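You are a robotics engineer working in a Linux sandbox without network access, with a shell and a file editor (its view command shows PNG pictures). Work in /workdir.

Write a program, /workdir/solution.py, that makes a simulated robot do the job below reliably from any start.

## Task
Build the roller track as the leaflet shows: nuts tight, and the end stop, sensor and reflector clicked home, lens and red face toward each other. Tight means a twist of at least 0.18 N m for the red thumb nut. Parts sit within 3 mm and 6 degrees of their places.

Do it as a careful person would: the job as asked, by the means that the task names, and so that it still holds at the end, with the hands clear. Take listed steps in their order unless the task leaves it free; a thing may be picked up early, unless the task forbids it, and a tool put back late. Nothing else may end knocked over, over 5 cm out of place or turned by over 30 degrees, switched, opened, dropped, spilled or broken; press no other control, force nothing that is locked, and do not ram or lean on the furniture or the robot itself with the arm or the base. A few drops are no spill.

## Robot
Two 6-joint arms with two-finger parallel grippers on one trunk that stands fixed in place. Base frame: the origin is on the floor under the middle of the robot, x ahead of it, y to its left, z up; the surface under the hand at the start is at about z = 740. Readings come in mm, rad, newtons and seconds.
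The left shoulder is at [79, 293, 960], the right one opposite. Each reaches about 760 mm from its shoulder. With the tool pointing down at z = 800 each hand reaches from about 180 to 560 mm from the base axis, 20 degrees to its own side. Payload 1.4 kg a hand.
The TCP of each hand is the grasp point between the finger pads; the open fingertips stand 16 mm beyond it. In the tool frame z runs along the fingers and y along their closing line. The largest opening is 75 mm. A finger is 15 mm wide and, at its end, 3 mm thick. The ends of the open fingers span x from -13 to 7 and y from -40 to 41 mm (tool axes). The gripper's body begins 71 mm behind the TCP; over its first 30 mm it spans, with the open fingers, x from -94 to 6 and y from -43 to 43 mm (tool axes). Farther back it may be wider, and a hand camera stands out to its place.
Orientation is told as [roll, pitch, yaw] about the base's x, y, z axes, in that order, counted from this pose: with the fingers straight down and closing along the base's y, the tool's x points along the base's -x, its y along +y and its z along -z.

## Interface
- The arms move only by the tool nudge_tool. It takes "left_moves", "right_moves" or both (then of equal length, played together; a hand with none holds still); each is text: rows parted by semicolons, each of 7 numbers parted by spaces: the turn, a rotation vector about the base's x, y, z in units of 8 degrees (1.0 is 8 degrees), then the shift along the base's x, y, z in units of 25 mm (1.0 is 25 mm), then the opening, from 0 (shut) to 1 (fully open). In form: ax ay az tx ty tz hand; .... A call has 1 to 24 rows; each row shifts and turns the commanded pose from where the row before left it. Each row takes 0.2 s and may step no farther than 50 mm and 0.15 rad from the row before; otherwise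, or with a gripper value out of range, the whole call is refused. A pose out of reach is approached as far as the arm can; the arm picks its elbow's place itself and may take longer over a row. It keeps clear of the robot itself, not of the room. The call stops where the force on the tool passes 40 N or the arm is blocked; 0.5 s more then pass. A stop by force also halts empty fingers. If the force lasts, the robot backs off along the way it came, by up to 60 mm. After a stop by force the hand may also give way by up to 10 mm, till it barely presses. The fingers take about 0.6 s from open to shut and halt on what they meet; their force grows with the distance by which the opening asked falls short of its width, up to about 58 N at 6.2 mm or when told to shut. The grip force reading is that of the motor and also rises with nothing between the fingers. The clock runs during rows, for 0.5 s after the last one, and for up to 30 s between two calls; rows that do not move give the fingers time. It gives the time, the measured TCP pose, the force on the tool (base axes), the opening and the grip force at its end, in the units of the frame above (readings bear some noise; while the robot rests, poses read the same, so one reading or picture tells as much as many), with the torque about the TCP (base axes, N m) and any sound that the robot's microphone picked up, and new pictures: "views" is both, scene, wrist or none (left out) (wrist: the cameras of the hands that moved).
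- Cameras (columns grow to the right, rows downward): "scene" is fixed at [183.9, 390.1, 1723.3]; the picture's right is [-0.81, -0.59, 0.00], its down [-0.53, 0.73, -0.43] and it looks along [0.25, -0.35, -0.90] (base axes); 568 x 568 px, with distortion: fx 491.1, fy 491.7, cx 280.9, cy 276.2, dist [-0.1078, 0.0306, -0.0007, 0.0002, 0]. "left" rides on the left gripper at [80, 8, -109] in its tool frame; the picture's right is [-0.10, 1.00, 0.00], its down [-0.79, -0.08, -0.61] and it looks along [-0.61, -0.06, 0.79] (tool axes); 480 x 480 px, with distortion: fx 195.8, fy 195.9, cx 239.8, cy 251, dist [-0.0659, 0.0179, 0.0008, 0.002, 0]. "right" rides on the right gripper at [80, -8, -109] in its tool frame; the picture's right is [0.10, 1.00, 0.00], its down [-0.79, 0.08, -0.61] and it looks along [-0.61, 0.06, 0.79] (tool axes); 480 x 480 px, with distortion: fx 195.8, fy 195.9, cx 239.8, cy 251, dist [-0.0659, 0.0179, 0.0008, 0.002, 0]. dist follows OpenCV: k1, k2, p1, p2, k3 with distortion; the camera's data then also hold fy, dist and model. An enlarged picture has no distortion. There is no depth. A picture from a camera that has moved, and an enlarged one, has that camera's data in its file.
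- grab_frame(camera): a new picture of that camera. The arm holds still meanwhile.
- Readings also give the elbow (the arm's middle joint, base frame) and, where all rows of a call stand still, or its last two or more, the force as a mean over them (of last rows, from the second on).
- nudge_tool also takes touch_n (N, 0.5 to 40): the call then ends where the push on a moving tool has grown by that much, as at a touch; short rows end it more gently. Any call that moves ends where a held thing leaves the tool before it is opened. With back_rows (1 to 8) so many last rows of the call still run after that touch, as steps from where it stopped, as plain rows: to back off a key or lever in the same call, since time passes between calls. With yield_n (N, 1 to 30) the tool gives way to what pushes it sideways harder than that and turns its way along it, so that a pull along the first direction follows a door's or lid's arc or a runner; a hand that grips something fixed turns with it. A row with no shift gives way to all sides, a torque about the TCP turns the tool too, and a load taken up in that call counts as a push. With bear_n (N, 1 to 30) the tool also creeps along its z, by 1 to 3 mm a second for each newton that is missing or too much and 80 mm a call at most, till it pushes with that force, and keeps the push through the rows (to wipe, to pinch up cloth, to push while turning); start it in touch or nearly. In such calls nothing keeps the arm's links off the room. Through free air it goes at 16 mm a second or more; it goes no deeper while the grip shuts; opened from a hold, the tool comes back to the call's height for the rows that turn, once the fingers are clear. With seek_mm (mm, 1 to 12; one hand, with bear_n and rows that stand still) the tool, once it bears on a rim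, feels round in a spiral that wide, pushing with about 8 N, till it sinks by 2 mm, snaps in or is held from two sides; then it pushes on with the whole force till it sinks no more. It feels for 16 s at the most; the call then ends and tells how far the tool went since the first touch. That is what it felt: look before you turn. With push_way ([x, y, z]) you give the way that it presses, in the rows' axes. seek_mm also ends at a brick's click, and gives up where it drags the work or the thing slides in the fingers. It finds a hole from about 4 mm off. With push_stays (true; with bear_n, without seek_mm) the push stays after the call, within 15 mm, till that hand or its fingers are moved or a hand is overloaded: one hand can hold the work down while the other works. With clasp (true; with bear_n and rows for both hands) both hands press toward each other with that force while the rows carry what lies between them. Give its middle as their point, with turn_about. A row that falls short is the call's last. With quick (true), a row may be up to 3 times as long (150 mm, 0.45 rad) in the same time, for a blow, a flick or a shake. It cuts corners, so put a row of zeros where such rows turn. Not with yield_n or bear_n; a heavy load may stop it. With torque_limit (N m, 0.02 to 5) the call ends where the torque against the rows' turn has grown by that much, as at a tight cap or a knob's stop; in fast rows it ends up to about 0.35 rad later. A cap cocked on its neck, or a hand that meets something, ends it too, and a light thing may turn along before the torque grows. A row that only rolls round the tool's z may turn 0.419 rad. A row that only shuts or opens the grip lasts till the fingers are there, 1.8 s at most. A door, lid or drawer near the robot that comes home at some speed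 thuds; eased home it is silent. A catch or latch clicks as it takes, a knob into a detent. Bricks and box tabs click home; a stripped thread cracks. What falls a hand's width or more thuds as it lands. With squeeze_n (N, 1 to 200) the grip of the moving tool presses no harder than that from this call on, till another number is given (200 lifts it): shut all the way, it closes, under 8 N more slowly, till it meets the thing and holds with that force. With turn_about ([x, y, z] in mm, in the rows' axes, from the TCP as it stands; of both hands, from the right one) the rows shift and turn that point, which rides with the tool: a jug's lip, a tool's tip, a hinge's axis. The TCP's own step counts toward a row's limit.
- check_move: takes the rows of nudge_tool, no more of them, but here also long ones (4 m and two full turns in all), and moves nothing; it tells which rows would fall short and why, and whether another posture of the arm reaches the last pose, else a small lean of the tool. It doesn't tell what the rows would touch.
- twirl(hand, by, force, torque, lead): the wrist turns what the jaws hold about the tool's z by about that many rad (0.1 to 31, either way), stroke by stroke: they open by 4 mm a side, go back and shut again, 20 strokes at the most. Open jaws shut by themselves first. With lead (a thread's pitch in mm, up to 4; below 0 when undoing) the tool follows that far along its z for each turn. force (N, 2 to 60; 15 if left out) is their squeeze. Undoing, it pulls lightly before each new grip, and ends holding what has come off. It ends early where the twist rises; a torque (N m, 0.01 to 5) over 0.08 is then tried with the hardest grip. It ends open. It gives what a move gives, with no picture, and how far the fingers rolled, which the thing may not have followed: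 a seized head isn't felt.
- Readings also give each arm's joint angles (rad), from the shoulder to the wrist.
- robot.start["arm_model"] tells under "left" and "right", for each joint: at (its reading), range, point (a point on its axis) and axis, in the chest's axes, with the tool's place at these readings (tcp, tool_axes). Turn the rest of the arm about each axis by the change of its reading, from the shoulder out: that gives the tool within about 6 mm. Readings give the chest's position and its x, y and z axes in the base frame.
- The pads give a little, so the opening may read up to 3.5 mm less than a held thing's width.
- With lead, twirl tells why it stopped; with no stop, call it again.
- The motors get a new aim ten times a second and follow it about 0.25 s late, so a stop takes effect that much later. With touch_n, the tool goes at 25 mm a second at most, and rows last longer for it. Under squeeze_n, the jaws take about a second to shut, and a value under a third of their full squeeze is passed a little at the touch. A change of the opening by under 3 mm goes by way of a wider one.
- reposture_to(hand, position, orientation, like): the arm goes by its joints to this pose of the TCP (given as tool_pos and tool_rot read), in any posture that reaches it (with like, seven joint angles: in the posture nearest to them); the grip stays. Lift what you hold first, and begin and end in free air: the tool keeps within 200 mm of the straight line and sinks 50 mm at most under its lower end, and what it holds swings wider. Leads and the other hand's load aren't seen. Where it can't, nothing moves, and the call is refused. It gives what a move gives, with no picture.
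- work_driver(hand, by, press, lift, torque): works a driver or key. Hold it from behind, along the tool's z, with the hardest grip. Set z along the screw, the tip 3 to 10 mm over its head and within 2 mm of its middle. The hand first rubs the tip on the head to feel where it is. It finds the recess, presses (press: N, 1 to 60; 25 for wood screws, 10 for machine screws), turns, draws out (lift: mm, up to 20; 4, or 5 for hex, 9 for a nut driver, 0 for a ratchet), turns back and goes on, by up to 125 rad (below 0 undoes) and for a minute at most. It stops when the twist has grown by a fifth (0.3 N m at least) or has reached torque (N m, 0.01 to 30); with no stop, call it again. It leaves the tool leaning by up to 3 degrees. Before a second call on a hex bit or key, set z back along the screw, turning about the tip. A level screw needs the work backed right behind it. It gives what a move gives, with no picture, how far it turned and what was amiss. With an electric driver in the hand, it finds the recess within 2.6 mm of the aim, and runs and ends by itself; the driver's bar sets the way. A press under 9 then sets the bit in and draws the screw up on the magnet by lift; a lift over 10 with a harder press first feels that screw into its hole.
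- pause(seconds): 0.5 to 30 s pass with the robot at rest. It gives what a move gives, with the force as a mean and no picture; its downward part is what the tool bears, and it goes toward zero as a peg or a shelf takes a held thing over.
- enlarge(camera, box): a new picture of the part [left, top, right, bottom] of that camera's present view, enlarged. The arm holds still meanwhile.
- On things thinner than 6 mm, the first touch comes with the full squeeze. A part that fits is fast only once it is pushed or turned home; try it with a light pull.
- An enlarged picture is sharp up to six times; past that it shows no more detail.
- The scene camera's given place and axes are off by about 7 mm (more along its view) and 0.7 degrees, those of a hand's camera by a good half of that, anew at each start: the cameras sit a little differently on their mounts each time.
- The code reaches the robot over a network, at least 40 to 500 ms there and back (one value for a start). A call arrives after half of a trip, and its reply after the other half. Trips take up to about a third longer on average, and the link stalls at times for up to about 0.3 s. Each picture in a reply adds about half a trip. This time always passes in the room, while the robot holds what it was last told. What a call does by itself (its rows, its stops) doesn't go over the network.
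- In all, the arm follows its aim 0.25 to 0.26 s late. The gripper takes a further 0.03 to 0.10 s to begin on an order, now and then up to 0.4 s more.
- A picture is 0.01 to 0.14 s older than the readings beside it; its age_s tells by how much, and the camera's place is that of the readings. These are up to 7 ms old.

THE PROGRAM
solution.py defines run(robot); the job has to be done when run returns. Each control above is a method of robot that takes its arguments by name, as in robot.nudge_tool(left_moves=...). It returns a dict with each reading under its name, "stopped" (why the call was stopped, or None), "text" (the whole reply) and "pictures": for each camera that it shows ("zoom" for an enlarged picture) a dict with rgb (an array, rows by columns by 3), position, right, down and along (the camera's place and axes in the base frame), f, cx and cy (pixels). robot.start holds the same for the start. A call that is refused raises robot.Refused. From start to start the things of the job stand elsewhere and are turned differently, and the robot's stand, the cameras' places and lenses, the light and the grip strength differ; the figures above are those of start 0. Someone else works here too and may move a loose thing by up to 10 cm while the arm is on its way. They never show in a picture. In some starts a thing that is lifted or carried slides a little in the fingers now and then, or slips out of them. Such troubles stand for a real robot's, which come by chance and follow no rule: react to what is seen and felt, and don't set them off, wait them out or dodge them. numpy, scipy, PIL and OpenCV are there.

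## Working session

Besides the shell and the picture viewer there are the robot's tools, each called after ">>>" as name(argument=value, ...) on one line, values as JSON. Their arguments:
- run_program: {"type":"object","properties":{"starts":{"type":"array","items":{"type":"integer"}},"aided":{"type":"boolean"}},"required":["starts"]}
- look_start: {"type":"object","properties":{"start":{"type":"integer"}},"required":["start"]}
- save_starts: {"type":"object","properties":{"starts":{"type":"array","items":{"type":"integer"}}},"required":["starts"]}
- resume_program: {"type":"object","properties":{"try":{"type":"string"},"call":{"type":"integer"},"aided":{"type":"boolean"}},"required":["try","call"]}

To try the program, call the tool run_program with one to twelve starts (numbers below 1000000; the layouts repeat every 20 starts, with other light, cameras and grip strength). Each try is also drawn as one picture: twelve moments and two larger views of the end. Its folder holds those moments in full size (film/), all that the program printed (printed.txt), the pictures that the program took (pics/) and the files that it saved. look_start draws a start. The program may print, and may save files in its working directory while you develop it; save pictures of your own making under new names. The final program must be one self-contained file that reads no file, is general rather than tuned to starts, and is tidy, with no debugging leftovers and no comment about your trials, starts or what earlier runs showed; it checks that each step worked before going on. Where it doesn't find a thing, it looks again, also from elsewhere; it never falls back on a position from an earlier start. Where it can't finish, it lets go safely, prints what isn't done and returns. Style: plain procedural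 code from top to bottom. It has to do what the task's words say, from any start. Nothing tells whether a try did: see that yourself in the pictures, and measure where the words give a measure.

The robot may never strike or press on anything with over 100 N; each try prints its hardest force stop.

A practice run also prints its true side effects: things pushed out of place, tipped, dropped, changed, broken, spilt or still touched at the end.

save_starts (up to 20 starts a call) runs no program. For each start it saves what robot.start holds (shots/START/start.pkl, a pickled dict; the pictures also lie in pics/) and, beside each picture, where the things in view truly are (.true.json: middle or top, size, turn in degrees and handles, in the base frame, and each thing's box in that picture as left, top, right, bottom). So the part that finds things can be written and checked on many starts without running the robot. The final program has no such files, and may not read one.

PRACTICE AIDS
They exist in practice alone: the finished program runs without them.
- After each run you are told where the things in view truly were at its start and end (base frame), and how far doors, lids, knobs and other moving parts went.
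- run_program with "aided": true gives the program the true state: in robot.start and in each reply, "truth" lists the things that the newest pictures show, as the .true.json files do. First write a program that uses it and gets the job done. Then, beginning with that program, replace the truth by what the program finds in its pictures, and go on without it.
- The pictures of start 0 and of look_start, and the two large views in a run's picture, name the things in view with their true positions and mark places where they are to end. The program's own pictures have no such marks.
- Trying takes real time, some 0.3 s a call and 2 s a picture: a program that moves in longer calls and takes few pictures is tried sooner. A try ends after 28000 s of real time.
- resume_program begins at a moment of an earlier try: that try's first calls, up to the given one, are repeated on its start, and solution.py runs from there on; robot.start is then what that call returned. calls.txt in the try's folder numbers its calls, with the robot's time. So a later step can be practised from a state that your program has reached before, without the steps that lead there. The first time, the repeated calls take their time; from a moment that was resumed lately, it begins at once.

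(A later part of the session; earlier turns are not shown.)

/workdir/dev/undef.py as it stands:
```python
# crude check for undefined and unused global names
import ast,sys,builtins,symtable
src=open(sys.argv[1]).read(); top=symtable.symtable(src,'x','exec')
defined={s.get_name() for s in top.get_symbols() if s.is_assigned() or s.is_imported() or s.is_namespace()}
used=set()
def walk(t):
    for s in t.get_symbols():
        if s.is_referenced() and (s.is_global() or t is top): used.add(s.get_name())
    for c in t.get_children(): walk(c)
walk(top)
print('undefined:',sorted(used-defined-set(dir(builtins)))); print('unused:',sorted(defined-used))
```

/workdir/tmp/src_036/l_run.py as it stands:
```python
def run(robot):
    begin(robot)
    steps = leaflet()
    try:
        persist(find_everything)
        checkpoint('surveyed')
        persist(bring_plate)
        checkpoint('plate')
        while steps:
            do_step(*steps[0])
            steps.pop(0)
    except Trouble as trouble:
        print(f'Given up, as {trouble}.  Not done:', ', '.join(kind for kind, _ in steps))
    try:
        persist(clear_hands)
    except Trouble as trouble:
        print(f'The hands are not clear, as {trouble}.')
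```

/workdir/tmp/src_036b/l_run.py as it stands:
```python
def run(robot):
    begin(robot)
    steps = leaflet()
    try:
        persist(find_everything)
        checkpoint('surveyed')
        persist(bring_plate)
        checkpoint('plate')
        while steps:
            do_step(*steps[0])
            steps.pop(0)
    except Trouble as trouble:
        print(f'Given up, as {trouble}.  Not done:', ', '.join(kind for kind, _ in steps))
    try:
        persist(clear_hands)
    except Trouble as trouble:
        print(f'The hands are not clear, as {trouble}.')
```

```bash
cd /workdir && cat src/f_motion.py
```

```text
# ---------------------------------------------------------------- moving

STICTION = np.array([5, 14, 10, 7, 8, 8]) * 1e-3
STIFFNESS = np.array([80, 80, 80, 10, 10, 10]) * 1e3
SCATTER = np.array([25, 40, 40, 30, 25, 30]) * 1e-4
JOINT_STEP = np.array([0.09, 0.08, 0.09, 0.12, 0.12, 0.4])
TRAVEL_HEIGHT = 125.0


class Trouble(Exception):
    """A step did not work out."""


def tool_pose(position, heading=0.0, pitch=0.0, roll=0.0):
    """Fingers down, then leaning forward by pitch, with forward turned to heading."""
    return shift(*position) @ rot_z(heading) @ rot_y(-pitch) @ rot_z(roll) @ TOOL_DOWN


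def strain(hand, T, caution=1.0):
    """How awkward a tool pose (or each of a stack) is for an arm: about 0 to 3, infinite where out of reach.

    An arm with a sagging wrist tends to swing when it is nearly straight; such a pose is the last resort."""
    q = joints_for(hand, T) - arms[hand]['offsets']
    base, elbow, yaw = q[..., 0], q[..., 2], q[..., 4]
    calm = 0.45 + 0.25 * caution * ramp(arms[hand]['offsets'][3], 0.03, 0.075)
    spare = np.minimum(q - JOINT_LOW, JOINT_HIGH - q)[..., [1, 3, 4, 5]].min(-1)
    off_trunk = T[..., 0, 3] - 190 * T[..., 0, 2] - 235 + 0.6 * np.maximum(T[..., 2, 3] - 790, 0)
    cost = 2 * ramp(elbow, 1.1, calm) ** 2 + 60 * np.maximum(calm - elbow, 0) + ramp(elbow, 2.2, 2.8) + ramp(spare, 0.3, 0.06)
    cost = cost + 0.3 * np.abs(yaw - np.pi / 2) + ramp(base, 0.7, 1.25) + ramp(off_trunk, 35, 0)
    return np.where((elbow < 0.45) | (elbow > 2.8) | (spare < 0.06) | (np.abs(base) > 1.25) | (off_trunk < 0), np.inf, cost)


def toward_shoulder(hand, T):
    return unit(np.array([60, 300 * SIDE[hand], T[2, 3]]) - T[:3, 3])


def raised(hand, T, height):
    """The tool pose T lifted, and drawn in, leant or rolled back as far as the arm's reach demands."""
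    back, unroll = toward_shoulder(hand, T), SIDE[hand] * np.sign(joints_for(hand, T)[5])
    for step in range(30):
        for lean, roll in ((0, 0), (step, 0), (step, step)):
            pose = nudged(T, np.r_[height * UP + 5 * step * back, 0.01 * lean * np.cross(UP, back)]) @ rot_z(roll * unroll)
            if strain(hand, pose) < 2.6 + 0.05 * step:
                return pose
    return shift(*height * (UP + back)) @ T


def line(hand, start, goal):
    """Joint angles along a straight line of the tool."""
    d = gap(goal, start)
    count = int(np.linalg.norm(d[:3]) / 8 + np.linalg.norm(d[3:]) / 0.05) + 1
    return [joints_for(hand, nudged(start, d * k / count)) for k in range(1, count + 1)]


def paced(hand, path, speed, rate):
    """The path from the present joints on, cut into rows that the arm can follow; speed and rate are in mm and rad a row."""
    corners = np.array([true_joints(hand), *path])
    fine = np.vstack([np.linspace(a, b, int(np.abs(b - a).max() / 0.03) + 1, endpoint=False)
                      for a, b in zip(corners, corners[1:])] + [corners[-1]])
    poses = [forward(hand, q) for q in fine]
    steps = np.array([gap(b, a) for a, b in zip(poses, poses[1:])])
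    slow = np.where(fine[1:, 2] < 0.9, 0.6, 1)
    cost = np.max([np.linalg.norm(steps[:, :3], axis=1) / speed, np.linalg.norm(steps[:, 3:], axis=1) / rate,
                   np.abs(np.diff(fine, axis=0) / JOINT_STEP).max(1) / slow], axis=0)
    clock = np.r_[0, np.cumsum(cost + 1e-9)]
    count = int(clock[-1]) + 1 + (clock[-1] > 0.5) + (clock[-1] > 3)
    shares = np.minimum(np.minimum(np.arange(1, count + 1) * 0.5, np.arange(count, 0, -1) * 0.4), 1)
    times = np.cumsum(shares) / shares.sum() * clock[-1]
    return np.stack([np.interp(times, clock, fine[:, j]) for j in range(6)], 1)


def weight_lead(hand, q):
    return arms[hand]['weight'] * jacobian(hand, q)[1][2] / STIFFNESS


def aims_for(hand, rows, push):
    """The commands that take the true joints through these rows, against stiction and backlash, and build up a push."""
    arm, aims = arms[hand], []
    moved_to, aim = true_joints(hand), arm['aim'] - arm['push']
    for k, q in enumerate(rows, 1):
        moving = np.abs(q - moved_to) > 0.0006
        arm['way'] = np.where(moving, np.sign(q - moved_to), 0 if arm['loaded'] else arm['way'])
        fresh = q - arm['offsets'] - arm['wobble'] + arm['sag'] + weight_lead(hand, q)
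        fresh += np.where(moving, arm['way'] * (arm['stick'] + arm['backlash']), arm['play'] * arm['backlash'])
        aim = np.where(moving | arm['loaded'], fresh, aim)
        moved_to, arm['loaded'] = np.where(moving, q, moved_to), False
        aims.append(aim + arm['push'] + (push - arm['push']) * k / len(rows))
    arm['push'] = push
    return aims


def rows_for(hand, aims, opening=None, quick=False):
    arm, rows = arms[hand], []
    opening = arm['opening'] if opening is None else opening
    for aim in aims:
        aim = np.clip(aim, JOINT_LOW + [0, 0, 0.12, 0, 0, 0], JOINT_HIGH)
        d = gap(forward(hand, aim), forward(hand, arm['aim']))
        parts = int(max(np.linalg.norm(d[:3]) / 49, np.linalg.norm(d[3:]) / (0.44 if quick else 0.148))) + 1
        rows += [np.r_[np.degrees(d[3:]) / 8 / parts, d[:3] / 25 / parts, opening / 75]] * parts
        arm['aim'] = aim
    return rows


def lose_aim(hand):
    """The robot has shifted its command by itself, to about where the tool is."""
    arms[hand].update(aim=arms[hand]['read'], push=np.zeros(6), astray=True)


def restate_aim(hand):
    """Gives the command outright, which rows cannot do."""
    q = arms[hand]['aim']
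    T = forward(hand, q) @ TOOL_DOWN
    try:
        reply = take_readings(session['robot'].reposture_to(hand=hand, position=T[:3, 3].tolist(), like=np.insert(q, 2, 0).tolist(),
                                                            orientation=Rotation.from_matrix(T[:3, :3]).as_euler('xyz').tolist()))
    except session['robot'].Refused:
        return
    arms[hand]['astray'] = False
    if reply['stopped']:
        lose_aim(hand)


def take_back(hand, rows):
    """These rows were not played after all."""
    T = forward(hand, arms[hand]['aim'])
    for row in rows[::-1]:
        T = nudged(T, -np.r_[25 * row[3:6], np.radians(8 * row[:3])])
    arms[hand].update(aim=joints_for(hand, T), astray=True, loaded=True)


def has_slipped_out(hand):
    return arms[hand]['holds'] and arms[hand]['width'] < arms[hand]['grip']['width'] - 5.5


def play(rows, **options):
    """Sends rows for one hand or both."""
    count = max(len(r) for r in rows.values())
    rows = {hand: r + [np.r_[np.zeros(6), r[-1][6]]] * (count - len(r)) for hand, r in rows.items()}
    for first in range(0, count, 24):
        texts = {hand + '_moves': ';'.join(' '.join(f'{v:.5f}' for v in row) for row in r[first:first + 24])
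                 for hand, r in rows.items()}
        try:
            reply = take_readings(session['robot'].nudge_tool(**texts, **options))
        except session['robot'].Refused as refusal:
            for hand in rows:
                take_back(hand, rows[hand][first:])
            raise Trouble(f'a move was refused: {refusal}') from None
        short = re.search(r'out of reach.*?row (\d+)', reply['text'])
        for hand in rows:
            arms[hand]['opening'] = 75 * rows[hand][0][6]
            if reply['stopped']:
                lose_aim(hand)
            elif short:
                take_back(hand, rows[hand][first + int(short[1]) - 1:])
        if short or reply['stopped']:
            raise Trouble('the arm did not get there: ' + (reply['stopped'] or short[0]))
        if any(has_slipped_out(hand) for hand in HANDS):
            raise Trouble('a part has slipped out')


def learn_lag(hand, before, goal):
    """Learns from an arrival in free air how far each joint stays behind its command."""
    arm = arms[hand]
    if arm['astray'] or np.linalg.norm(gap(where(hand), forward(hand, goal)).reshape(2, 3), axis=1) @ (1, 100) > 9:
        arm.update(aim=arm['aim'] - arm['sag'], sag=np.zeros(6))
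        restate_aim(hand)
        return
    short = np.clip(goal - true_joints(hand), -0.015, 0.015) * (np.abs(goal - before) > 0.0006)
    arm['sag'] = np.clip(arm['sag'] + (0.25 + 0.4 * ramp(np.abs(goal - before).sum(), 0.1, 1)) * short, -0.02, 0.02)
    arm['stick'] = np.clip(arm['stick'] + 0.15 * short * arm['way'], 0.3 * STICTION, 2.5 * STICTION)


def follow(paths, speed=36, opening=None, pushes=None, rate=0.11):
    """Takes hands along joint paths.  Where they touch something, pushes gives what each joint is to lead by."""
    rows, before, quick = {}, {}, rate > 0.14
    for hand, path in paths.items():
        before[hand] = true_joints(hand)
        aims = aims_for(hand, paced(hand, path, speed, rate), pushes[hand] if pushes else np.zeros(6))
        rows[hand] = rows_for(hand, aims + aims[-1:], opening, quick)
        arms[hand]['loaded'] = bool(pushes)
    play(rows, **({'quick': True} if quick else {}))
    for hand, path in paths.items():
        note('arrive', hand, before[hand], path[-1], pushes)
        if not pushes:
            learn_lag(hand, before[hand], path[-1])


def push_for(hand, force, point=None):
    """What the joints have to lead by for the tool to push with this force at a point."""
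    T, J = jacobian(hand, true_joints(hand))
    lever = np.zeros(3) if point is None else point - T[:3, 3]
    return J.T @ np.r_[force, np.cross(lever, force)] / STIFFNESS


def slide(hand, goal, speed=12, force=None, point=None):
    follow({hand: line(hand, where(hand), goal)}, speed, pushes=None if force is None else {hand: push_for(hand, force, point)})


def settle(hand, goal, points, tolerance, upright=0.4, tries=4):
    """Brings points that ride on the tool to where the tool pose goal has them.  Tells whether they are there.

    A joint that breaks loose overshoots a little, so as few joints are moved as will do."""
    weights = np.r_[1, 1, upright, 25, 25, 25]
    for attempt in range(tries + 1):
        q = true_joints(hand)
        T, J = jacobian(hand, q)
        misses = np.array([weights * gap(goal @ shift(*point), T @ shift(*point)) for point in points])
        close = np.linalg.norm(misses, axis=1).max() < tolerance
        if close or attempt == tries:
            return close
        slopes, best = np.vstack([weights[:, None] * carried(J, T, T @ shift(*point)) for point in points]), np.inf
        for chosen in list(product((0, 1), repeat=6))[1:]:
            A = slopes * chosen
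            step = np.linalg.solve(A.T @ A + 100 * np.eye(6), A.T @ misses.ravel())
            expected = np.sum((misses.ravel() - A @ step) ** 2) + np.sum((A * SCATTER) ** 2)
            if expected < best and np.abs(step) @ chosen > 0.0007:
                best, aim = expected, q + step
        follow({hand: [aim]}, 12)


def relax(hands):
    follow({hand: [true_joints(hand)] for hand in hands}, pushes={hand: np.zeros(6) for hand in hands})


def set_fingers(openings, **options):
    play({hand: rows_for(hand, [arms[hand]['aim']] * 2, opening) for hand, opening in openings.items()}, **options)


def out_of(T, length):
    """The tool pose T drawn upward in the plane of the pads."""
    return shift(*length * unit(UP - T[2, 1] * T[:3, 1])) @ T


def lacking_height(hand, T):
    """By how much the hand, or what it holds, is too low to travel at the tool pose T."""
    name, lowest = arms[hand]['holds'], where('table')[2, 3] + hand_height(T, 40) - 2
    if name:
        lowest = min(lowest, apply(T @ relative(name, hand), frames[name]['model']['points'])[:, 2].min())
    return max(0, TABLE + TRAVEL_HEIGHT - lowest)


def route(hand, goal):
    """A path to a tool pose: straight if that is close by, else up, across and down."""
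    now = where(hand)
    d = gap(goal, now)
    if np.linalg.norm(d[:2]) < 25 and np.abs(joints_for(hand, goal) - true_joints(hand))[4:].max() < 0.25:
        return line(hand, now, goal)
    start, end = (raised(hand, T, lacking_height(hand, T)) for T in (now, goal))
    across = np.linspace(joints_for(hand, start), joints_for(hand, end), 9)[1:]
    for q in across[:-1]:    # where the hand would hang lower than at the ends, the shoulder lifts it
        T = forward(hand, q)
        q[1] -= lacking_height(hand, T) / reach_of(hand, T[:3, 3])
    return line(hand, now, start) + list(across) + line(hand, end, goal)


def rest_pose(hand):
    return tool_pose((300, 450 * SIDE[hand], 960), 20 * SIDE[hand], 10)


def stand_aside(hand):
    if np.linalg.norm(gap(rest_pose(hand), where(hand))[:3]) > 40:
        follow({hand: route(hand, rest_pose(hand))})


def other(hand):
    return HANDS[hand == 'left']


def skeleton(hand, q):
    """Points along an arm and through its hand."""
    T, joints = chain(hand, q)[:2]
    corners = np.vstack([joints[2:5], apply(T, [(-44, 0, -90), (0, 0, 0), (80, 0, -109)])])
    return np.vstack([np.linspace(a, b, 7) for a, b in zip(corners, corners[1:])])


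def travel(hand, goal, opening=None):
    stand_aside(other(hand))
    follow({hand: route(hand, goal)}, opening=opening)


def reach_of(hand, point):
    return np.hypot(point[0] - 60, point[1] - 300 * SIDE[hand])


def reach_to(point):
    return min(reach_of(hand, point) for hand in HANDS)


def camera_poses(hand, target, dips, distances):
    """Places of a hand's camera, and its tool poses in free air, from which the target shows above the fingertips."""
    poses = np.array([tool_pose(target - distance * (rot_z(heading) @ rot_y(dip))[:3, 0], heading, 90 - dip, roll)
                      for heading in range(0, 360, 15) for dip in dips for distance in distances for roll in (0, 45, -45)])
    eyes, poses = poses[:, :3, 3], poses @ rot_y(12) @ shift(-80, 0, 109)
    usable = (poses[:, 2, 3] > TABLE + TRAVEL_HEIGHT + 18) & (eyes[:, 0] > 200) & (strain(hand, poses) < 1.5)
    return eyes[usable], poses[usable]


def viewpoints(target, count):
    """The nearer hand, and tool poses from which it looks down on the target from different sides."""
    hand = min(HANDS, key=lambda hand: reach_of(hand, target) + 200 * bool(arms[hand]['holds']))
    eyes, poses = camera_poses(hand, target, (30, 38, 46, 55, 65, 78), (290, 350, 430, 520))
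    ways, apart, chosen = unit(eyes - target), 0.7, []
    merits = ways[:, 2] - np.linalg.norm(eyes - target, axis=1) / 900 - 0.2 * strain(hand, poses)
    merits += np.random.default_rng(session['views']).uniform(0, 0.15, len(poses))    # a second look comes from elsewhere
    for _ in range(count if len(poses) else 0):
        chosen.append(np.argmax(merits + 1.5 * apart))
        apart = np.minimum(apart, np.linalg.norm(ways - ways[chosen[-1]], axis=1))
    return hand, poses[chosen]
```

```bash
cd /workdir && sed -n 2210,2345p runs/036_start107/log.txt | cut -c1-190 | grep -v " fit " | head -90; grep -n -i "offsets" runs/036_start107/log.txt | head -4; cat src/k_steps.py
```

```text
1000 2135.1 CALL nudge_tool {'right_moves': 8} -> None | stops so far: 1, the hardest at 40 N ['stops so far']
1000 2135.1   arrive r free move [ 0. -0. 45.] off [-0.65  0.87  0.84] dq [ 2 -8 12 -9  0  3] F [-1.  -0.7 -1.6]
1001 2135.1 FITTED nut 2 True [[-0.01, -0.07, 0.01]]
1001 2135.1 CHECKPOINT nut 2 on resume at 1000
1001 2135.1 tighten nut 2 right 147.98386998096078 -74.51613001903922
1002 2141.0 CALL nudge_tool {'left_moves': 20} -> None | stops so far: 1, the hardest at 40 N ['stops so far']
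1002 2141.0   arrive l free move [-125.  294.   22.] off [ 0.52 -0.16  0.73] dq [-1  3 -6  5 -4 -2] F [ 0.5 -0.9 -2.8]
1003 2146.8 CALL nudge_tool {'right_moves': 24} -> None | stops so far: 1, the hardest at 40 N ['stops so far']
1004 2148.0 CALL nudge_tool {'right_moves': 1} -> None | stops so far: 1, the hardest at 40 N ['stops so far']
1004 2148.0   arrive r free move [  1.  -4. -26.] off [1.9  4.36 4.95] dq [ 5 -8 -4 -9 -1  0] F [-6.2 -3.9 -0.9]
1005 2149.2 CALL reposture_to {'hand': 'right', 'position': [484.0964297828484, 4.958745781721909, 847.6038634646554], 'like': [0.6050986249760416, 1.0661060259248145, 0.0, 0.726172708346428
1007 2152.5 CALL nudge_tool {'right_moves': 5} -> None | stops so far: 1, the hardest at 40 N ['stops so far']
1007 2152.5   arrive r free move [  1.   2. -24.] off [2.28 2.42 1.65] dq [  0  -6   5 -16  -5   3] F [-6.2 -4.5 -0.7]
1008 2153.8 CALL nudge_tool {'right_moves': 2} -> None | stops so far: 1, the hardest at 40 N ['stops so far']
1008 2153.8   arrive r free move [-2. -2. -2.] off [-3.32 -1.87 -6.06] dq [ 0 13  1  8 -2  0] F [2.6 0.9 0.9]
1009 2155.0 CALL reposture_to {'hand': 'right', 'position': [478.7520434862321, 5.769818225596476, 818.0203446264607], 'like': [0.6172739977351985, 1.1293143669784325, 0.0, 0.718378208836314
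1010 2156.7 CALL nudge_tool {'right_moves': 3} -> None | stops so far: 1, the hardest at 40 N ['stops so far']
1010 2156.7   arrive r free move [3. 2. 6.] off [ 0.39 -0.3   4.3 ] dq [ 0 -7 -3  6  3  4] F [-5.2 -3.7 -1. ]
1011 2158.9 CALL nudge_tool {'right_moves': 2, 'squeeze_n': 52} -> None | stops so far: 1, the hardest at 40 N ['stops so far']
1012 2163.6 CALL nudge_tool {'right_moves': 18, 'quick': True} -> None | stops so far: 1, the hardest at 40 N ['stops so far']
1012 2163.6   arrive r push move [-4.  3. -4.] off [0.81 3.2  4.77] dq [ 4 -6 -8  0 -1 -9] F [-6.1 -4.9  1.4]
1012 2163.6 turned nut 2 222.5 0.09 5.5600468861462105 24.4 [0.81, 3.2, 4.77, 0.01, -0.01, 0.01]
1013 2165.4 CALL nudge_tool {'right_moves': 2} -> None | stops so far: 1, the hardest at 40 N ['stops so far']
1014 2170.2 CALL nudge_tool {'right_moves': 18, 'quick': True} -> None | stops so far: 1, the hardest at 40 N ['stops so far']
1014 2170.2   arrive r free move [ 4. -7.  3.] off [ 0.13  0.56 -0.55] dq [  1  -4  10 -10   1  -1] F [1.  0.2 0.5]
1016 2172.9 CALL nudge_tool {'right_moves': 2} -> None | stops so far: 1, the hardest at 40 N ['stops so far']
1016 2172.9   arrive r free move [0. 4. 4.] off [-0.07  0.05  0.48] dq [ 0  1 -5  4 -1  0] F [-4.5 -2.7 -0.1]
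1017 2174.9 CALL nudge_tool {'right_moves': 2, 'squeeze_n': 52} -> None | stops so far: 1, the hardest at 40 N ['stops so far']
1018 2179.6 CALL nudge_tool {'right_moves': 18, 'quick': True} -> None | stops so far: 1, the hardest at 40 N ['stops so far']
1018 2179.6   arrive r push move [-4.  3.  0.] off [0.39 1.51 1.55] dq [ 0 -6  6 -9 -5 -7] F [-6.  -5.7 -0.7]
1018 2179.6 turned nut 2 445.0 0.08 5.0883855231270445 24.1 [0.39, 1.51, 1.55, 0.01, -0.0, 0.01]
1019 2181.2 CALL nudge_tool {'right_moves': 2} -> None | stops so far: 1, the hardest at 40 N ['stops so far']
1020 2185.5 CALL nudge_tool {'right_moves': 18, 'quick': True} -> stopped in row 17 (right hand): the force on the tool passed its limit at 40 N (the readings are from after the stop); the c
1020 2185.5 TROUBLE the arm did not get there: stopped in row 17 (right hand): the force on the tool passed its limit at 40 N (the readings are from after the stop); the commanded pose is no
1021 2187.5 CALL nudge_tool {'right_moves': 2} -> None | stops so far: 2, the hardest at 40 N ['stops so far']
1021 2187.5   arrive r push move [0. 0. 0.] off [-3.44 -1.66 -4.13] dq [  0 -15  46 -24  -3  -6] F [ 5.8  3.2 -0.4]
1022 2189.9 CALL nudge_tool {'right_moves': 7} -> None | stops so far: 2, the hardest at 40 N ['stops so far']
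1022 2189.9   arrive r free move [-4. -3. 30.] off [4.16 3.18 2.61] dq [ -1 -23  28 -38  -3 -11] F [-1.2 -1.7 -2.1]
1023 2191.1 CALL reposture_to {'hand': 'right', 'position': [462.7502454564392, -24.813750604698193, 853.7294701770606], 'like': [0.594553797057914, 1.043565251869194, 0.0, 0.741486370150062
1023 2191.1 tighten nut 2 right 145.60838636065037 -74.39161363934963
1024 2193.0 CALL nudge_tool {'right_moves': 4} -> None | stops so far: 2, the hardest at 40 N ['stops so far']
1024 2193.0   arrive r free move [  8.  19. -13.] off [2.52 0.23 0.73] dq [ -2  -3   4 -11   1  -2] F [-10.8  -7.9  -1. ]
1026 2197.1 CALL nudge_tool {'right_moves': 9} -> stopped in row 9 (right hand): the force on the tool passed its limit at 40 N (the readings are from after the stop); the commanded pose is 
1026 2197.1 TROUBLE the arm did not get there: stopped in row 9 (right hand): the force on the tool passed its limit at 40 N (the readings are from after the stop); the commanded pose is now
1027 2199.1 CALL nudge_tool {'right_moves': 2} -> None | stops so far: 3, the hardest at 40 N ['stops so far']
1027 2199.1   arrive r push move [0. 0. 0.] off [ 1.63 -0.82  5.43] dq [ 0 -8 -4  6  9 -2] F [4.7 2.8 0.8]
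1028 2201.9 CALL nudge_tool {'right_moves': 9} -> None | stops so far: 3, the hardest at 40 N ['stops so far']
1028 2201.9   arrive r free move [-12.  -9.  30.] off [ 7.45  5.44 13.71] dq [  0 -18 -15 -11   1 -24] F [8.5 5.8 2.4]
1029 2203.2 CALL reposture_to {'hand': 'right', 'position': [497.8045663781249, 18.38416604008097, 860.5201837793749], 'like': [0.6087198274350084, 1.0065359865153256, 0.0, 0.802058765410994
1029 2203.2 tighten nut 2 left 54.21484558202877 -125.78515441797123
1030 2209.0 CALL nudge_tool {'right_moves': 24} -> None | stops so far: 3, the hardest at 40 N ['stops so far']
1031 2211.2 CALL nudge_tool {'right_moves': 6} -> None | stops so far: 3, the hardest at 40 N ['stops so far']
1031 2211.2   arrive r free move [-184. -453.  106.] off [-0.7   0.35  1.58] dq [ 1 -6  0  3  1 -2] F [ 1.9 -0.7  1.5]
1032 2216.6 CALL nudge_tool {'left_moves': 22} -> None | stops so far: 3, the hardest at 40 N ['stops so far']
1032 2216.6   arrive l free move [ 173. -453. -119.] off [ 1.37 -4.41  0.86] dq [  6 -14  25 -33   2 -11] F [-6.1  5.7 -1. ]
1034 2220.1 CALL nudge_tool {'left_moves': 7} -> None | stops so far: 3, the hardest at 40 N ['stops so far']
1034 2220.1   arrive l free move [  8.  -1. -22.] off [ 4.2  -3.96 -1.44] dq [  2   6  -7 -22   3  -3] F [-8.   6.1 -0.7]
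1035 2221.7 CALL nudge_tool {'left_moves': 2} -> None | stops so far: 3, the hardest at 40 N ['stops so far']
1035 2221.7   arrive l free move [-4.  4.  1.] off [12.92 -7.93  0.12] dq [  0  16 -31 -43   6   1] F [ 3.9 -1.7  0.4]
1036 2223.0 CALL reposture_to {'hand': 'left', 'position': [500.5483003417314, -7.535598944681811, 825.20054207293], 'like': [0.6186931468734613, 1.2720482256532915, 0.0, 0.40772444004757297
1037 2224.8 CALL nudge_tool {'left_moves': 4} -> None | stops so far: 3, the hardest at 40 N ['stops so far']
1037 2224.8   arrive l free move [-13.   8.  -0.] off [ 4.32 -2.97 -6.03] dq [ -1 -14  52 -59  -2   0] F [-3.3  2.9 -1. ]
1038 2226.0 CALL reposture_to {'hand': 'left', 'position': [495.01947984857134, -7.267780940528271, 824.9021093778517], 'like': [0.6186931468734613, 1.2720482256532915, 0.0, 0.40772444004757
1039 2227.8 CALL nudge_tool {'left_moves': 2, 'squeeze_n': 52} -> None | stops so far: 3, the hardest at 40 N ['stops so far']
1040 2233.5 CALL nudge_tool {'left_moves': 23, 'quick': True} -> None | stops so far: 3, the hardest at 40 N ['stops so far']
1040 2233.5   arrive l push move [ 3.  5. 12.] off [ 3.48 -9.26 -1.4 ] dq [  4  -7  20 -47 -21  -1] F [-7.8  4.5  0.1]
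1040 2233.5 turned nut 2 625.0 0.06 4.669499744752784 24.2 [3.48, -9.26, -1.4, -0.04, -0.02, -0.0]
1041 2236.4 CALL nudge_tool {'left_moves': 2} -> None | stops so far: 3, the hardest at 40 N ['stops so far']
1042 2242.0 CALL nudge_tool {'left_moves': 23, 'quick': True} -> None | stops so far: 3, the hardest at 40 N ['stops so far']
1042 2242.0   arrive l free move [-6.  5.  4.] off [ 9.59 -7.    1.52] dq [  1   5 -15 -38   2   0] F [-8.2  7.4  0.2]
1043 2243.2 CALL reposture_to {'hand': 'left', 'position': [495.79982760745315, -12.640656307565868, 822.9429300174936], 'like': [0.629737650492938, 1.26971298465364, 0.0, 0.4210793772074961
1045 2246.1 CALL nudge_tool {'left_moves': 5} -> None | stops so far: 3, the hardest at 40 N ['stops so far']
1045 2246.1   arrive l free move [-9.  5.  2.] off [  8.74  -6.35 -10.13] dq [   0  -52  146 -137   -1   -7] F [-4.3  3.8  7.8]
1046 2247.3 CALL reposture_to {'hand': 'left', 'position': [471.28722681453274, 1.5741879587353864, 786.4893734233892], 'like': [0.629737650492938, 1.3631141531951791, 0.0, 0.38, 1.490154861
1047 2249.2 CALL nudge_tool {'left_moves': 4} -> None | stops so far: 3, the hardest at 40 N ['stops so far']
1047 2249.2   arrive l free move [-0.  1. 20.] off [  0.46   0.1  -43.45] dq [  0  62  48 -83   2   5] F [ 4.2 -2.6 -1.9]
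1048 2250.4 CALL reposture_to {'hand': 'left', 'position': [481.64272797144326, -1.7569803317075507, 785.8429809274631], 'like': [0.629737650492938, 1.3631141531951791, 0.0, 0.38, 1.45076450
1049 2252.8 CALL nudge_tool {'left_moves': 7} -> None | stops so far: 3, the hardest at 40 N ['stops so far']
1049 2252.8   arrive l free move [-2.  1. 45.] off [  3.    -1.93 -43.35] dq [   0   -3  181 -167    1    3] F [-2.9  2.8 -2. ]
1050 2254.1 CALL reposture_to {'hand': 'left', 'position': [466.8900343399217, 8.993499146194868, 787.3808988663895], 'like': [0.629737650492938, 1.3631141531951791, 0.0, 0.38, 1.52525966415
1051 2255.9 CALL nudge_tool {'left_moves': 2, 'squeeze_n': 52} -> None | stops so far: 3, the hardest at 40 N ['stops so far']
1052 2258.9 CALL nudge_tool {'left_moves': 24, 'quick': True} -> stopped in row 11 (left hand): the held thing left the tool; the commanded pose is now the measured one | stops so far: 3, th
1052 2258.9 TROUBLE the arm did not get there: stopped in row 11 (left hand): the held thing left the tool; the commanded pose is now the measured one 
1053 2260.3 CALL nudge_tool {'left_moves': 2} -> None | stops so far: 3, the hardest at 40 N ['stops so far']
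1053 2260.3   arrive l push move [0. 0. 0.] off [ 8.8  -4.2   3.59] dq [ -1   1 -13 -26   6   5] F [ 5.8 -4.9  3. ]
1054 2262.8 CALL nudge_tool {'left_moves': 7} -> None | stops so far: 3, the hardest at 40 N ['stops so far']
1054 2262.8   arrive l free move [-4.  3. 30.] off [ -4.41   5.91 -12.09] dq [-2  8 28 -1  7  4] F [-0.6  0.3 -1.8]
1055 2264.0 CALL reposture_to {'hand': 'left', 'position': [515.2238028995246, -8.808474433949868, 871.1768325184804], 'like': [0.603160598117821, 1.080367320592469, 0.0, 0.6208037749066829,
1055 2264.0 tighten nut 2 right 107.0766715684153 -37.92332843158469
1056 2269.3 CALL nudge_tool {'left_moves': 21} -> None | stops so far: 3, the hardest at 40 N ['stops so far']
# ---------------------------------------------------------------- the leaflet's steps

HOLES, PINS, FOOT = [(x, 0, 0) for x in both(STUD_X)], [(x, 0, 0) for x in both(STUD_Y)], [(0, 0, 0)]
RAIL_TOP = PLATE_TOP + RAIL_HEIGHT
STRIP_TOP = RAIL_TOP + STRIP_HEIGHT
POST_DEPTH = SOCKET_TOP - PLATE_TOP

# For each kind: the points of it that have to meet their places, the height at which they go in, and how well to aim.
ENTRIES = {'rail': (HOLES, STUD_TOP - PLATE_TOP, 1.2), 'strip': (HOLES, STUD_TOP - RAIL_TOP, 1.2),
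           'steel': (PINS, 15.5, 1.3), 'orange': (PINS, 15.5, 1.3), 'nut': (FOOT, STUD_TOP - STRIP_TOP, 1.0),
           'stop': ([(x, 0, 0) for x in both(25)], POST_DEPTH, 1.0), 'sensor': (FOOT, POST_DEPTH, 1.0), 'reflector': (FOOT, POST_DEPTH, 1.0)}

NUT_GRIPS = [make_grip((0, 0, 9.5), 0, pitch, back, 25.4)['held'] for pitch, back in ((15, 10), (22, 10.5), (28, 11))]
NUT_SQUEEZE, NUT_OPENING = 52, 42
FREE_RUN, LONGEST_RUN = 5.3 * 360, 10 * 360
TIGHT = 0.36    # N m as read: the asked twist and the most that the joints' friction adds


def height_of(name, place):
    """How high the highest of a thing's meeting points is above its place."""
    return misses(name, place, ENTRIES[kind_of(name)][0])[:, 2].max()


def rub(hand, tool, radius):
    """Rubs the held thing lightly on a rim, in a spiral round the tool pose, so that it sinks in where it fits."""
    spiral = [rot_z(180 * r)[:3, 0] * r for r in np.arange(1, radius, 1 / 6)]
    follow({hand: [joints_for(hand, shift(*step) @ tool) for step in spiral]}, 2.5, pushes={hand: np.zeros(6)})


def enter(hand, place):
    """Lowers the held thing until it has gone into its place."""
    name = arms[hand]['holds']
    points, entry, tolerance = ENTRIES[kind_of(name)]
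    for _ in range(4):
        line_up(hand, place, points, entry + 4, tolerance)
        for radius in (0, 4, 6):
            if radius:
                rub(hand, tool_for(hand, where('plate') @ place, entry - 4), radius)
                note('rubbed', name, misses(name, place, points), radius)
            slide(hand, tool_for(hand, where('plate') @ place, entry - 6), 3, force=-2 * UP)
            inspect(hand)
            note('pressed', name, misses(name, place, points), radius)
            if height_of(name, place) < entry - 3.5:
                break
        if height_of(name, place) < entry - 3.5 and np.abs(misses(name, place, points)[:, :2]).max() < 4:
            return
        slide(hand, shift(0, 0, entry + 6 - misses(name, place, points)[:, 2].min()) @ where(hand), 6)
    raise Trouble(f'the {name} does not go in')


def push_home(hand, place):
    """Lowers the held thing step by step; where it catches, it is rubbed loose rather than forced."""
    name, caught = arms[hand]['holds'], 0
    while caught < 5:
        before = height_of(name, place)
        slide(hand, tool_for(hand, where('plate') @ place, max(0, before - 15)), 5, force=-(3 + caught) * UP)
        inspect(hand)
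        height = height_of(name, place)
        note('home', name, caught, misses(name, place, ENTRIES[kind_of(name)][0]))
        if height < 3 + caught:
            return
        if height > before - 5:
            caught += 1
            rub(hand, tool_for(hand, where('plate') @ place, height - 4), 3 + caught)
    raise Trouble(f'the {name} does not go home')


def click_home(hand, place):
    """Presses the held thing in until it clicks."""
    name = arms[hand]['holds']
    for force in (6, 10, 15, 20):
        slide(hand, tool_for(hand, where('plate') @ place), 4, force=-force * UP, point=where(name)[:3, 3])
        inspect(hand)
        note('home', name, force, misses(name, place, ENTRIES[kind_of(name)][0]), arms[hand]['force'], session['clicked'])
        if session['clicked']:
            return
    raise Trouble(f'the {name} does not click')


def turning_range(hand, name, grip, caution):
    """The longest run of headings, clockwise, through which a hand can turn a nut."""
    inward = toward_shoulder(hand, where(name))
    headings = np.degrees(np.arctan2(-inward[1], -inward[0])) + np.arange(125, -126, -2.5)
    easy = strain(hand, shift(*where(name)[:3, 3]) @ np.array([rot_z(heading) for heading in headings]) @ grip, caution) < 2.9
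    runs = np.split(headings, np.nonzero(np.diff(easy))[0] + 1)[int(not easy[0])::2]
    return max(runs, key=len, default=headings[:0])


def turning_plan(name):
    """The hand, grip and headings for turning a nut.  The hand leans more only if that makes the strokes much longer."""
    hands = sorted(HANDS, key=lambda hand: reach_of(hand, where(name)[:3, 3]))
    for caution in (1.6, 1.3, 1, 0.5):
        plans = [(hand, k, turning_range(hand, name, grip, caution)) for hand in hands for k, grip in enumerate(NUT_GRIPS)]
        hand, k, headings = max(plans, key=lambda plan: len(plan[2]) * 0.85 ** plan[1])
        if len(headings) > 20:
            return hand, NUT_GRIPS[k], headings
    raise Trouble(f'the {name} is out of reach')


def tighten(name, place):
    """Turns a nut down stroke by stroke until the twist stays high; the grip slips before the thread could strip."""
    def seat(heading):
        return shift(*(where('plate') @ place)[:3, 3] + max(0, height_of(name, place)) * UP) @ rot_z(heading) @ grip

    def turn(start, end, pushes=None):
        headings = np.linspace(start, end, int(abs(end - start) / 8) + 2)[1:]
        follow({hand: [joints_for(hand, seat(heading)) for heading in headings]}, pushes=pushes, rate=0.36)

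    hand, grip, headings = turning_plan(name)
    first, last, firm = headings[0], headings[-1], 0
    note('tighten', name, hand, first, last, np.degrees(np.arccos(-grip[2, 2])).round())
    travel(hand, raised(hand, seat(first), 22), NUT_OPENING)
    while firm < 2:
        doubt(name, (0, 0, 0.5, 0, 0, 0))
        if look(hand, *landmarks(), name) is False or session['turned'][name] > LONGEST_RUN:
            raise Trouble(f'the {name} does not run down the stud')
        if np.linalg.norm(gap(seat(first), where(hand))[:3]) > 8:
            slide(hand, seat(first), 8)
        settle(hand, seat(first), [(0, 0, 10)], 2.2, upright=1, tries=2)
        set_fingers({hand: 0}, squeeze_n=NUT_SQUEEZE)
        if abs(arms[hand]['width'] - 24.5) > 2.5:
            raise Trouble(f'the fingers missed the {name}')
        heading = first
        while heading > last + 5 and firm < 2 and np.linalg.norm(gap(seat(heading), where(hand))[:2]) < 5:
            step = min(heading - last, 12 if firm else max(28, FREE_RUN - session['turned'][name]))
            turn(heading, heading - step, {hand: push_for(hand, -UP * (session['turned'][name] < 360))})
            heading -= step
            session['turned'][name] += step
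            firm = firm + 1 if arms[hand]['twist'] > TIGHT else 0
            note('turned', name, session['turned'][name], arms[hand]['twist'], height_of(name, place), arms[hand]['width'], gap(where(hand), seat(heading)))
        if firm:
            relax([hand])
        set_fingers({hand: NUT_OPENING})
        if firm < 2:
            turn(heading, first)
    slide(hand, raised(hand, where(hand), 40), 10)
    doubt(name, (0, 0, 1, 0, 0, 0))
    look(hand, *landmarks(), name)
    note('TIGHT', name, misses(name, place, FOOT))
    if height_of(name, place) > 2.5:
        raise Trouble(f'the {name} sticks before it is down')


def confirm(hand, name, place):
    """Looks with both hands, if need be from higher up, whether a thing has stayed in its place."""
    for height in (0, 30):
        if height:
            slide(hand, raised(hand, where(hand), height))
        put(name, 'plate', place, (1, 1.5, 0.7, 0.005, 0.005, 0.005))
        seen = look_across(hand, name) or look(hand, *landmarks(), name)
        note('FITTED', name, seen, misses(name, place, ENTRIES[kind_of(name)][0]))
        if seen and np.abs(misses(name, place, ENTRIES[kind_of(name)][0])).max() < 3.5:
            return
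    if seen is False:
        find_again(name)
    if seen is not None and np.abs(misses(name, place, ENTRIES[kind_of(name)][0])).max() > 3.5:
        raise Trouble(f'the {name} has not stayed in its place')


def next_part(kind, place):
    """The loose part of a kind that is in a hand or on the plate, or else nearest at hand and to its place."""
    def effort(name):
        point = where(name)[:3, 3]
        hindrance = -2000 if frames[name]['parent'] in HANDS else -1000 if on_plate(name) else 1000 * has_fallen(name)
        return hindrance + reach_to(point) + 0.5 * np.linalg.norm(point - (where('plate') @ place)[:3, 3])

    return min((name for name in things(kind) if name not in session['fitted']), key=effort)


def fit_part(kind, places):
    """Fetches a part and fits it in one of its places, which are all as good as each other; returns the part and the place."""
    name = next_part(kind, places[0])
    points, entry, _ = ENTRIES[kind]
    endings = holds(name, [where('plate') @ place for place in places], final_grips(name), 'held', entry + 10, 30)
    if not endings:
        raise Trouble(f'the place of the {name} is out of reach')
    hand = fetch(name, endings)
    place = min(places, key=lambda place: strain(hand, tool_for(hand, where('plate') @ place)))
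    travel(hand, raised(hand, tool_for(hand, where('plate') @ place, entry), 22))
    doubt('plate', (0.2, 0.2, 0, 0, 0, 0.001))
    check_place(hand, 'plate')
    look_at_held(hand, *landmarks()[1:])
    post_lookout(hand, shift(0, 0, entry) @ where('plate') @ place, points)
    checkpoint(name + ' held')
    session['clicked'] = False
    enter(hand, place)
    if kind != 'nut':
        (click_home if kind in POSTS else push_home)(hand, place)
    let_go(hand, 'plate')
    confirm(hand, name, shift(0, 0, 6 * (kind == 'nut')) @ place)
    return name, place


def leaflet():
    """The parts in the leaflet's order: each one's kind and its places in the plate's frame."""
    def places(x, y, z, turns):
        return [shift(x, y, z) @ rot_z(turn) for turn in turns]

    steps = [('rail', places(0, y, PLATE_TOP, (0, 180))) for y in (STUD_Y, -STUD_Y)]
    steps += [('steel', places(NOTCHES[k], 0, ROLLER_HEIGHT, both(90))) for k in (5, 3, 2, 1, 0)]
    steps += [('orange', places(NOTCHES[k], 0, ROLLER_HEIGHT, both(90))) for k in (6, 4)]
    steps += [('strip', places(0, y, RAIL_TOP, (0, 180))) for y in (STUD_Y, -STUD_Y)]
    steps += [('nut', places(x, y, STRIP_TOP, range(0, 360, 15))) for x, y in STUDS]
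    return steps + [('stop', places(SLOT_X, 0, PLATE_TOP, both(90))), ('sensor', places(SOCKET_X, -SOCKET_Y, PLATE_TOP, [90])),
                    ('reflector', places(SOCKET_X, SOCKET_Y, PLATE_TOP, [-90]))]


def open_steps():
    """The leaflet's steps whose places are still empty."""
    filled = [place[:3, 3].tolist() for place in session['fitted'].values()]
    return [(kind, places) for kind, places in leaflet() if places[0][:3, 3].tolist() not in filled]


def review():
    """Looks from several sides whether the posts are still in their places; one that is not has to be fitted again."""
    for name in [name for name in POSTS if name in session['fitted']]:
        seen = [measure(view, name) for view in overview(apply(where(name), (0, 0, 30)))]
        note('REVIEW', name, seen)
        if seen.count(False) > seen.count(True):
            del session['fitted'][name]
            find_again(name)


def recover():
    """After a trouble: brings the hands into free air and finds what is lost."""
    for hand in HANDS:
        name = arms[hand]['holds']
        if has_slipped_out(hand):
            carry(hand, None)
            session['lost'][name] = where(name)
            put(name, *arms[hand]['origin'], LYING if arms[hand]['origin'][0] == 'table' else TUMBLED)
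    for hand in HANDS:
        if where(hand)[2, 3] < TABLE + TRAVEL_HEIGHT:
            relax([hand])
            if not arms[hand]['holds'] and arms[hand]['opening'] < arms[hand]['width'] - 3:
                set_fingers({hand: arms[hand]['width'] + 12})
            slide(hand, raised(hand, where(hand), 30), 8)
    for name in list(session['lost']):
        find_again(name)
    for hand in HANDS:
        if arms[hand]['holds']:
            doubt(arms[hand]['holds'], 2 * SLIDING)


def persist(step, *arguments):
    """Does a step, and does it again after a trouble; after several, with a fresh grip on its part."""
    for attempt in range(8):
        try:
            if attempt:
                recover()
            if attempt % 3 == 0 or step is not fit_part:
                empty_hands()
            return step(*arguments)
        except (Trouble, ValueError) as trouble:    # the latter from a fit that has nothing to go on
            note('TROUBLE', trouble, traceback.format_exc() * isinstance(trouble, ValueError))
            reason = trouble
    raise Trouble(reason)


def do_step(kind, places):
    if kind == 'strip' and any(kind_of(name) == 'strip' for name in session['fitted']):
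        persist(gather_nuts)
    name, place = persist(fit_part, kind, places)
    if kind == 'nut':
        session['turned'][name] = 0
        checkpoint(name + ' on')
        persist(tighten, name, place)
    session['fitted'][name] = place
    put(name, 'plate', place, SEATED)
    checkpoint(name + ' fitted')


def clear_hands():
    """Sets down whatever the hands still hold, and takes them out of the way."""
    session['lost'].clear()
    recover()
    empty_hands()
    for hand in HANDS:
        stand_aside(hand)
```

```bash
cd /workdir && sed -n 75,95p src/e_belief.py; cat final.py; cat src/l_run.py; cat mk.sh
```

```text
        slopes[:, frames[name]['slot']] += in_axes(where(parent))
    return slopes


def relative_slopes(name, base):
    return in_axes(where(base)).T @ (slopes_of(name) - carried(slopes_of(base), where(base), where(name)))


def sigmas_of(name, base='table'):
    slopes = relative_slopes(name, base)
    return np.sqrt(np.abs(np.diag(slopes @ session['cov'] @ slopes.T)))


def tie(name, parent, source=None):
    """Lets a frame ride on a parent, from where it (or source) is now and with the errors of that."""
    slopes, slot = relative_slopes(source or name, parent), frames[name]['slot']
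    cross = slopes @ session['cov']
    own = cross @ slopes.T
    frames[name].update(pose=relative(source or name, parent), parent=parent)
    session['cov'][slot], session['cov'][:, slot] = cross, cross.T
    session['cov'][slot, slot] = own
# builds the final program from src/ (without the development notes)
import glob, re, ast, sys
text = ''.join(open(f).read() for f in sorted(glob.glob('/workdir/src/[a-y]_*.py')))
text = ''.join(l for l in text.splitlines(True) if not re.match(r'\s*(note|checkpoint)\(', l))
text = re.sub(r'def sigmas_of.*?\n\n\n', '', text, flags=re.S)
text = text.rstrip() + '\n'
ast.parse(text)
assert not re.search(r'\b(note|checkpoint|say|DEV|traceback|pickle|open)\(', text)
open(sys.argv[1] if len(sys.argv) > 1 else '/workdir/solution.py', 'w').write(text)
print(len(text.splitlines()), 'lines; longest', max(map(len, text.splitlines())))
def run(robot):
    begin(robot)
    try:
        persist(find_everything)
        checkpoint('surveyed')
        persist(bring_plate)
        checkpoint('plate')
        for _ in range(3):
            for kind, places in open_steps():
                do_step(kind, places)
            persist(review)
            if not open_steps():
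                break
    except Trouble as trouble:
        print(f'Given up, as {trouble}.')
    if open_steps():
        print('Not done:', ', '.join(kind for kind, _ in open_steps()))
    try:
        persist(clear_hands)
    except Trouble as trouble:
        print(f'The hands are not clear, as {trouble}.')


#!/bin/bash
cd /workdir && cat src/[a-z]_*.py dev/$1.py > solution.py && python -c "import ast;ast.parse(open('solution.py').read())" && python dev/undef.py solution.py
```

```bash
cd /workdir && ./mk.sh s4 && rm -rf tmp/src_037 && cp -r src tmp/src_037
```

```text
undefined: []
unused: ['sigmas_of']
```

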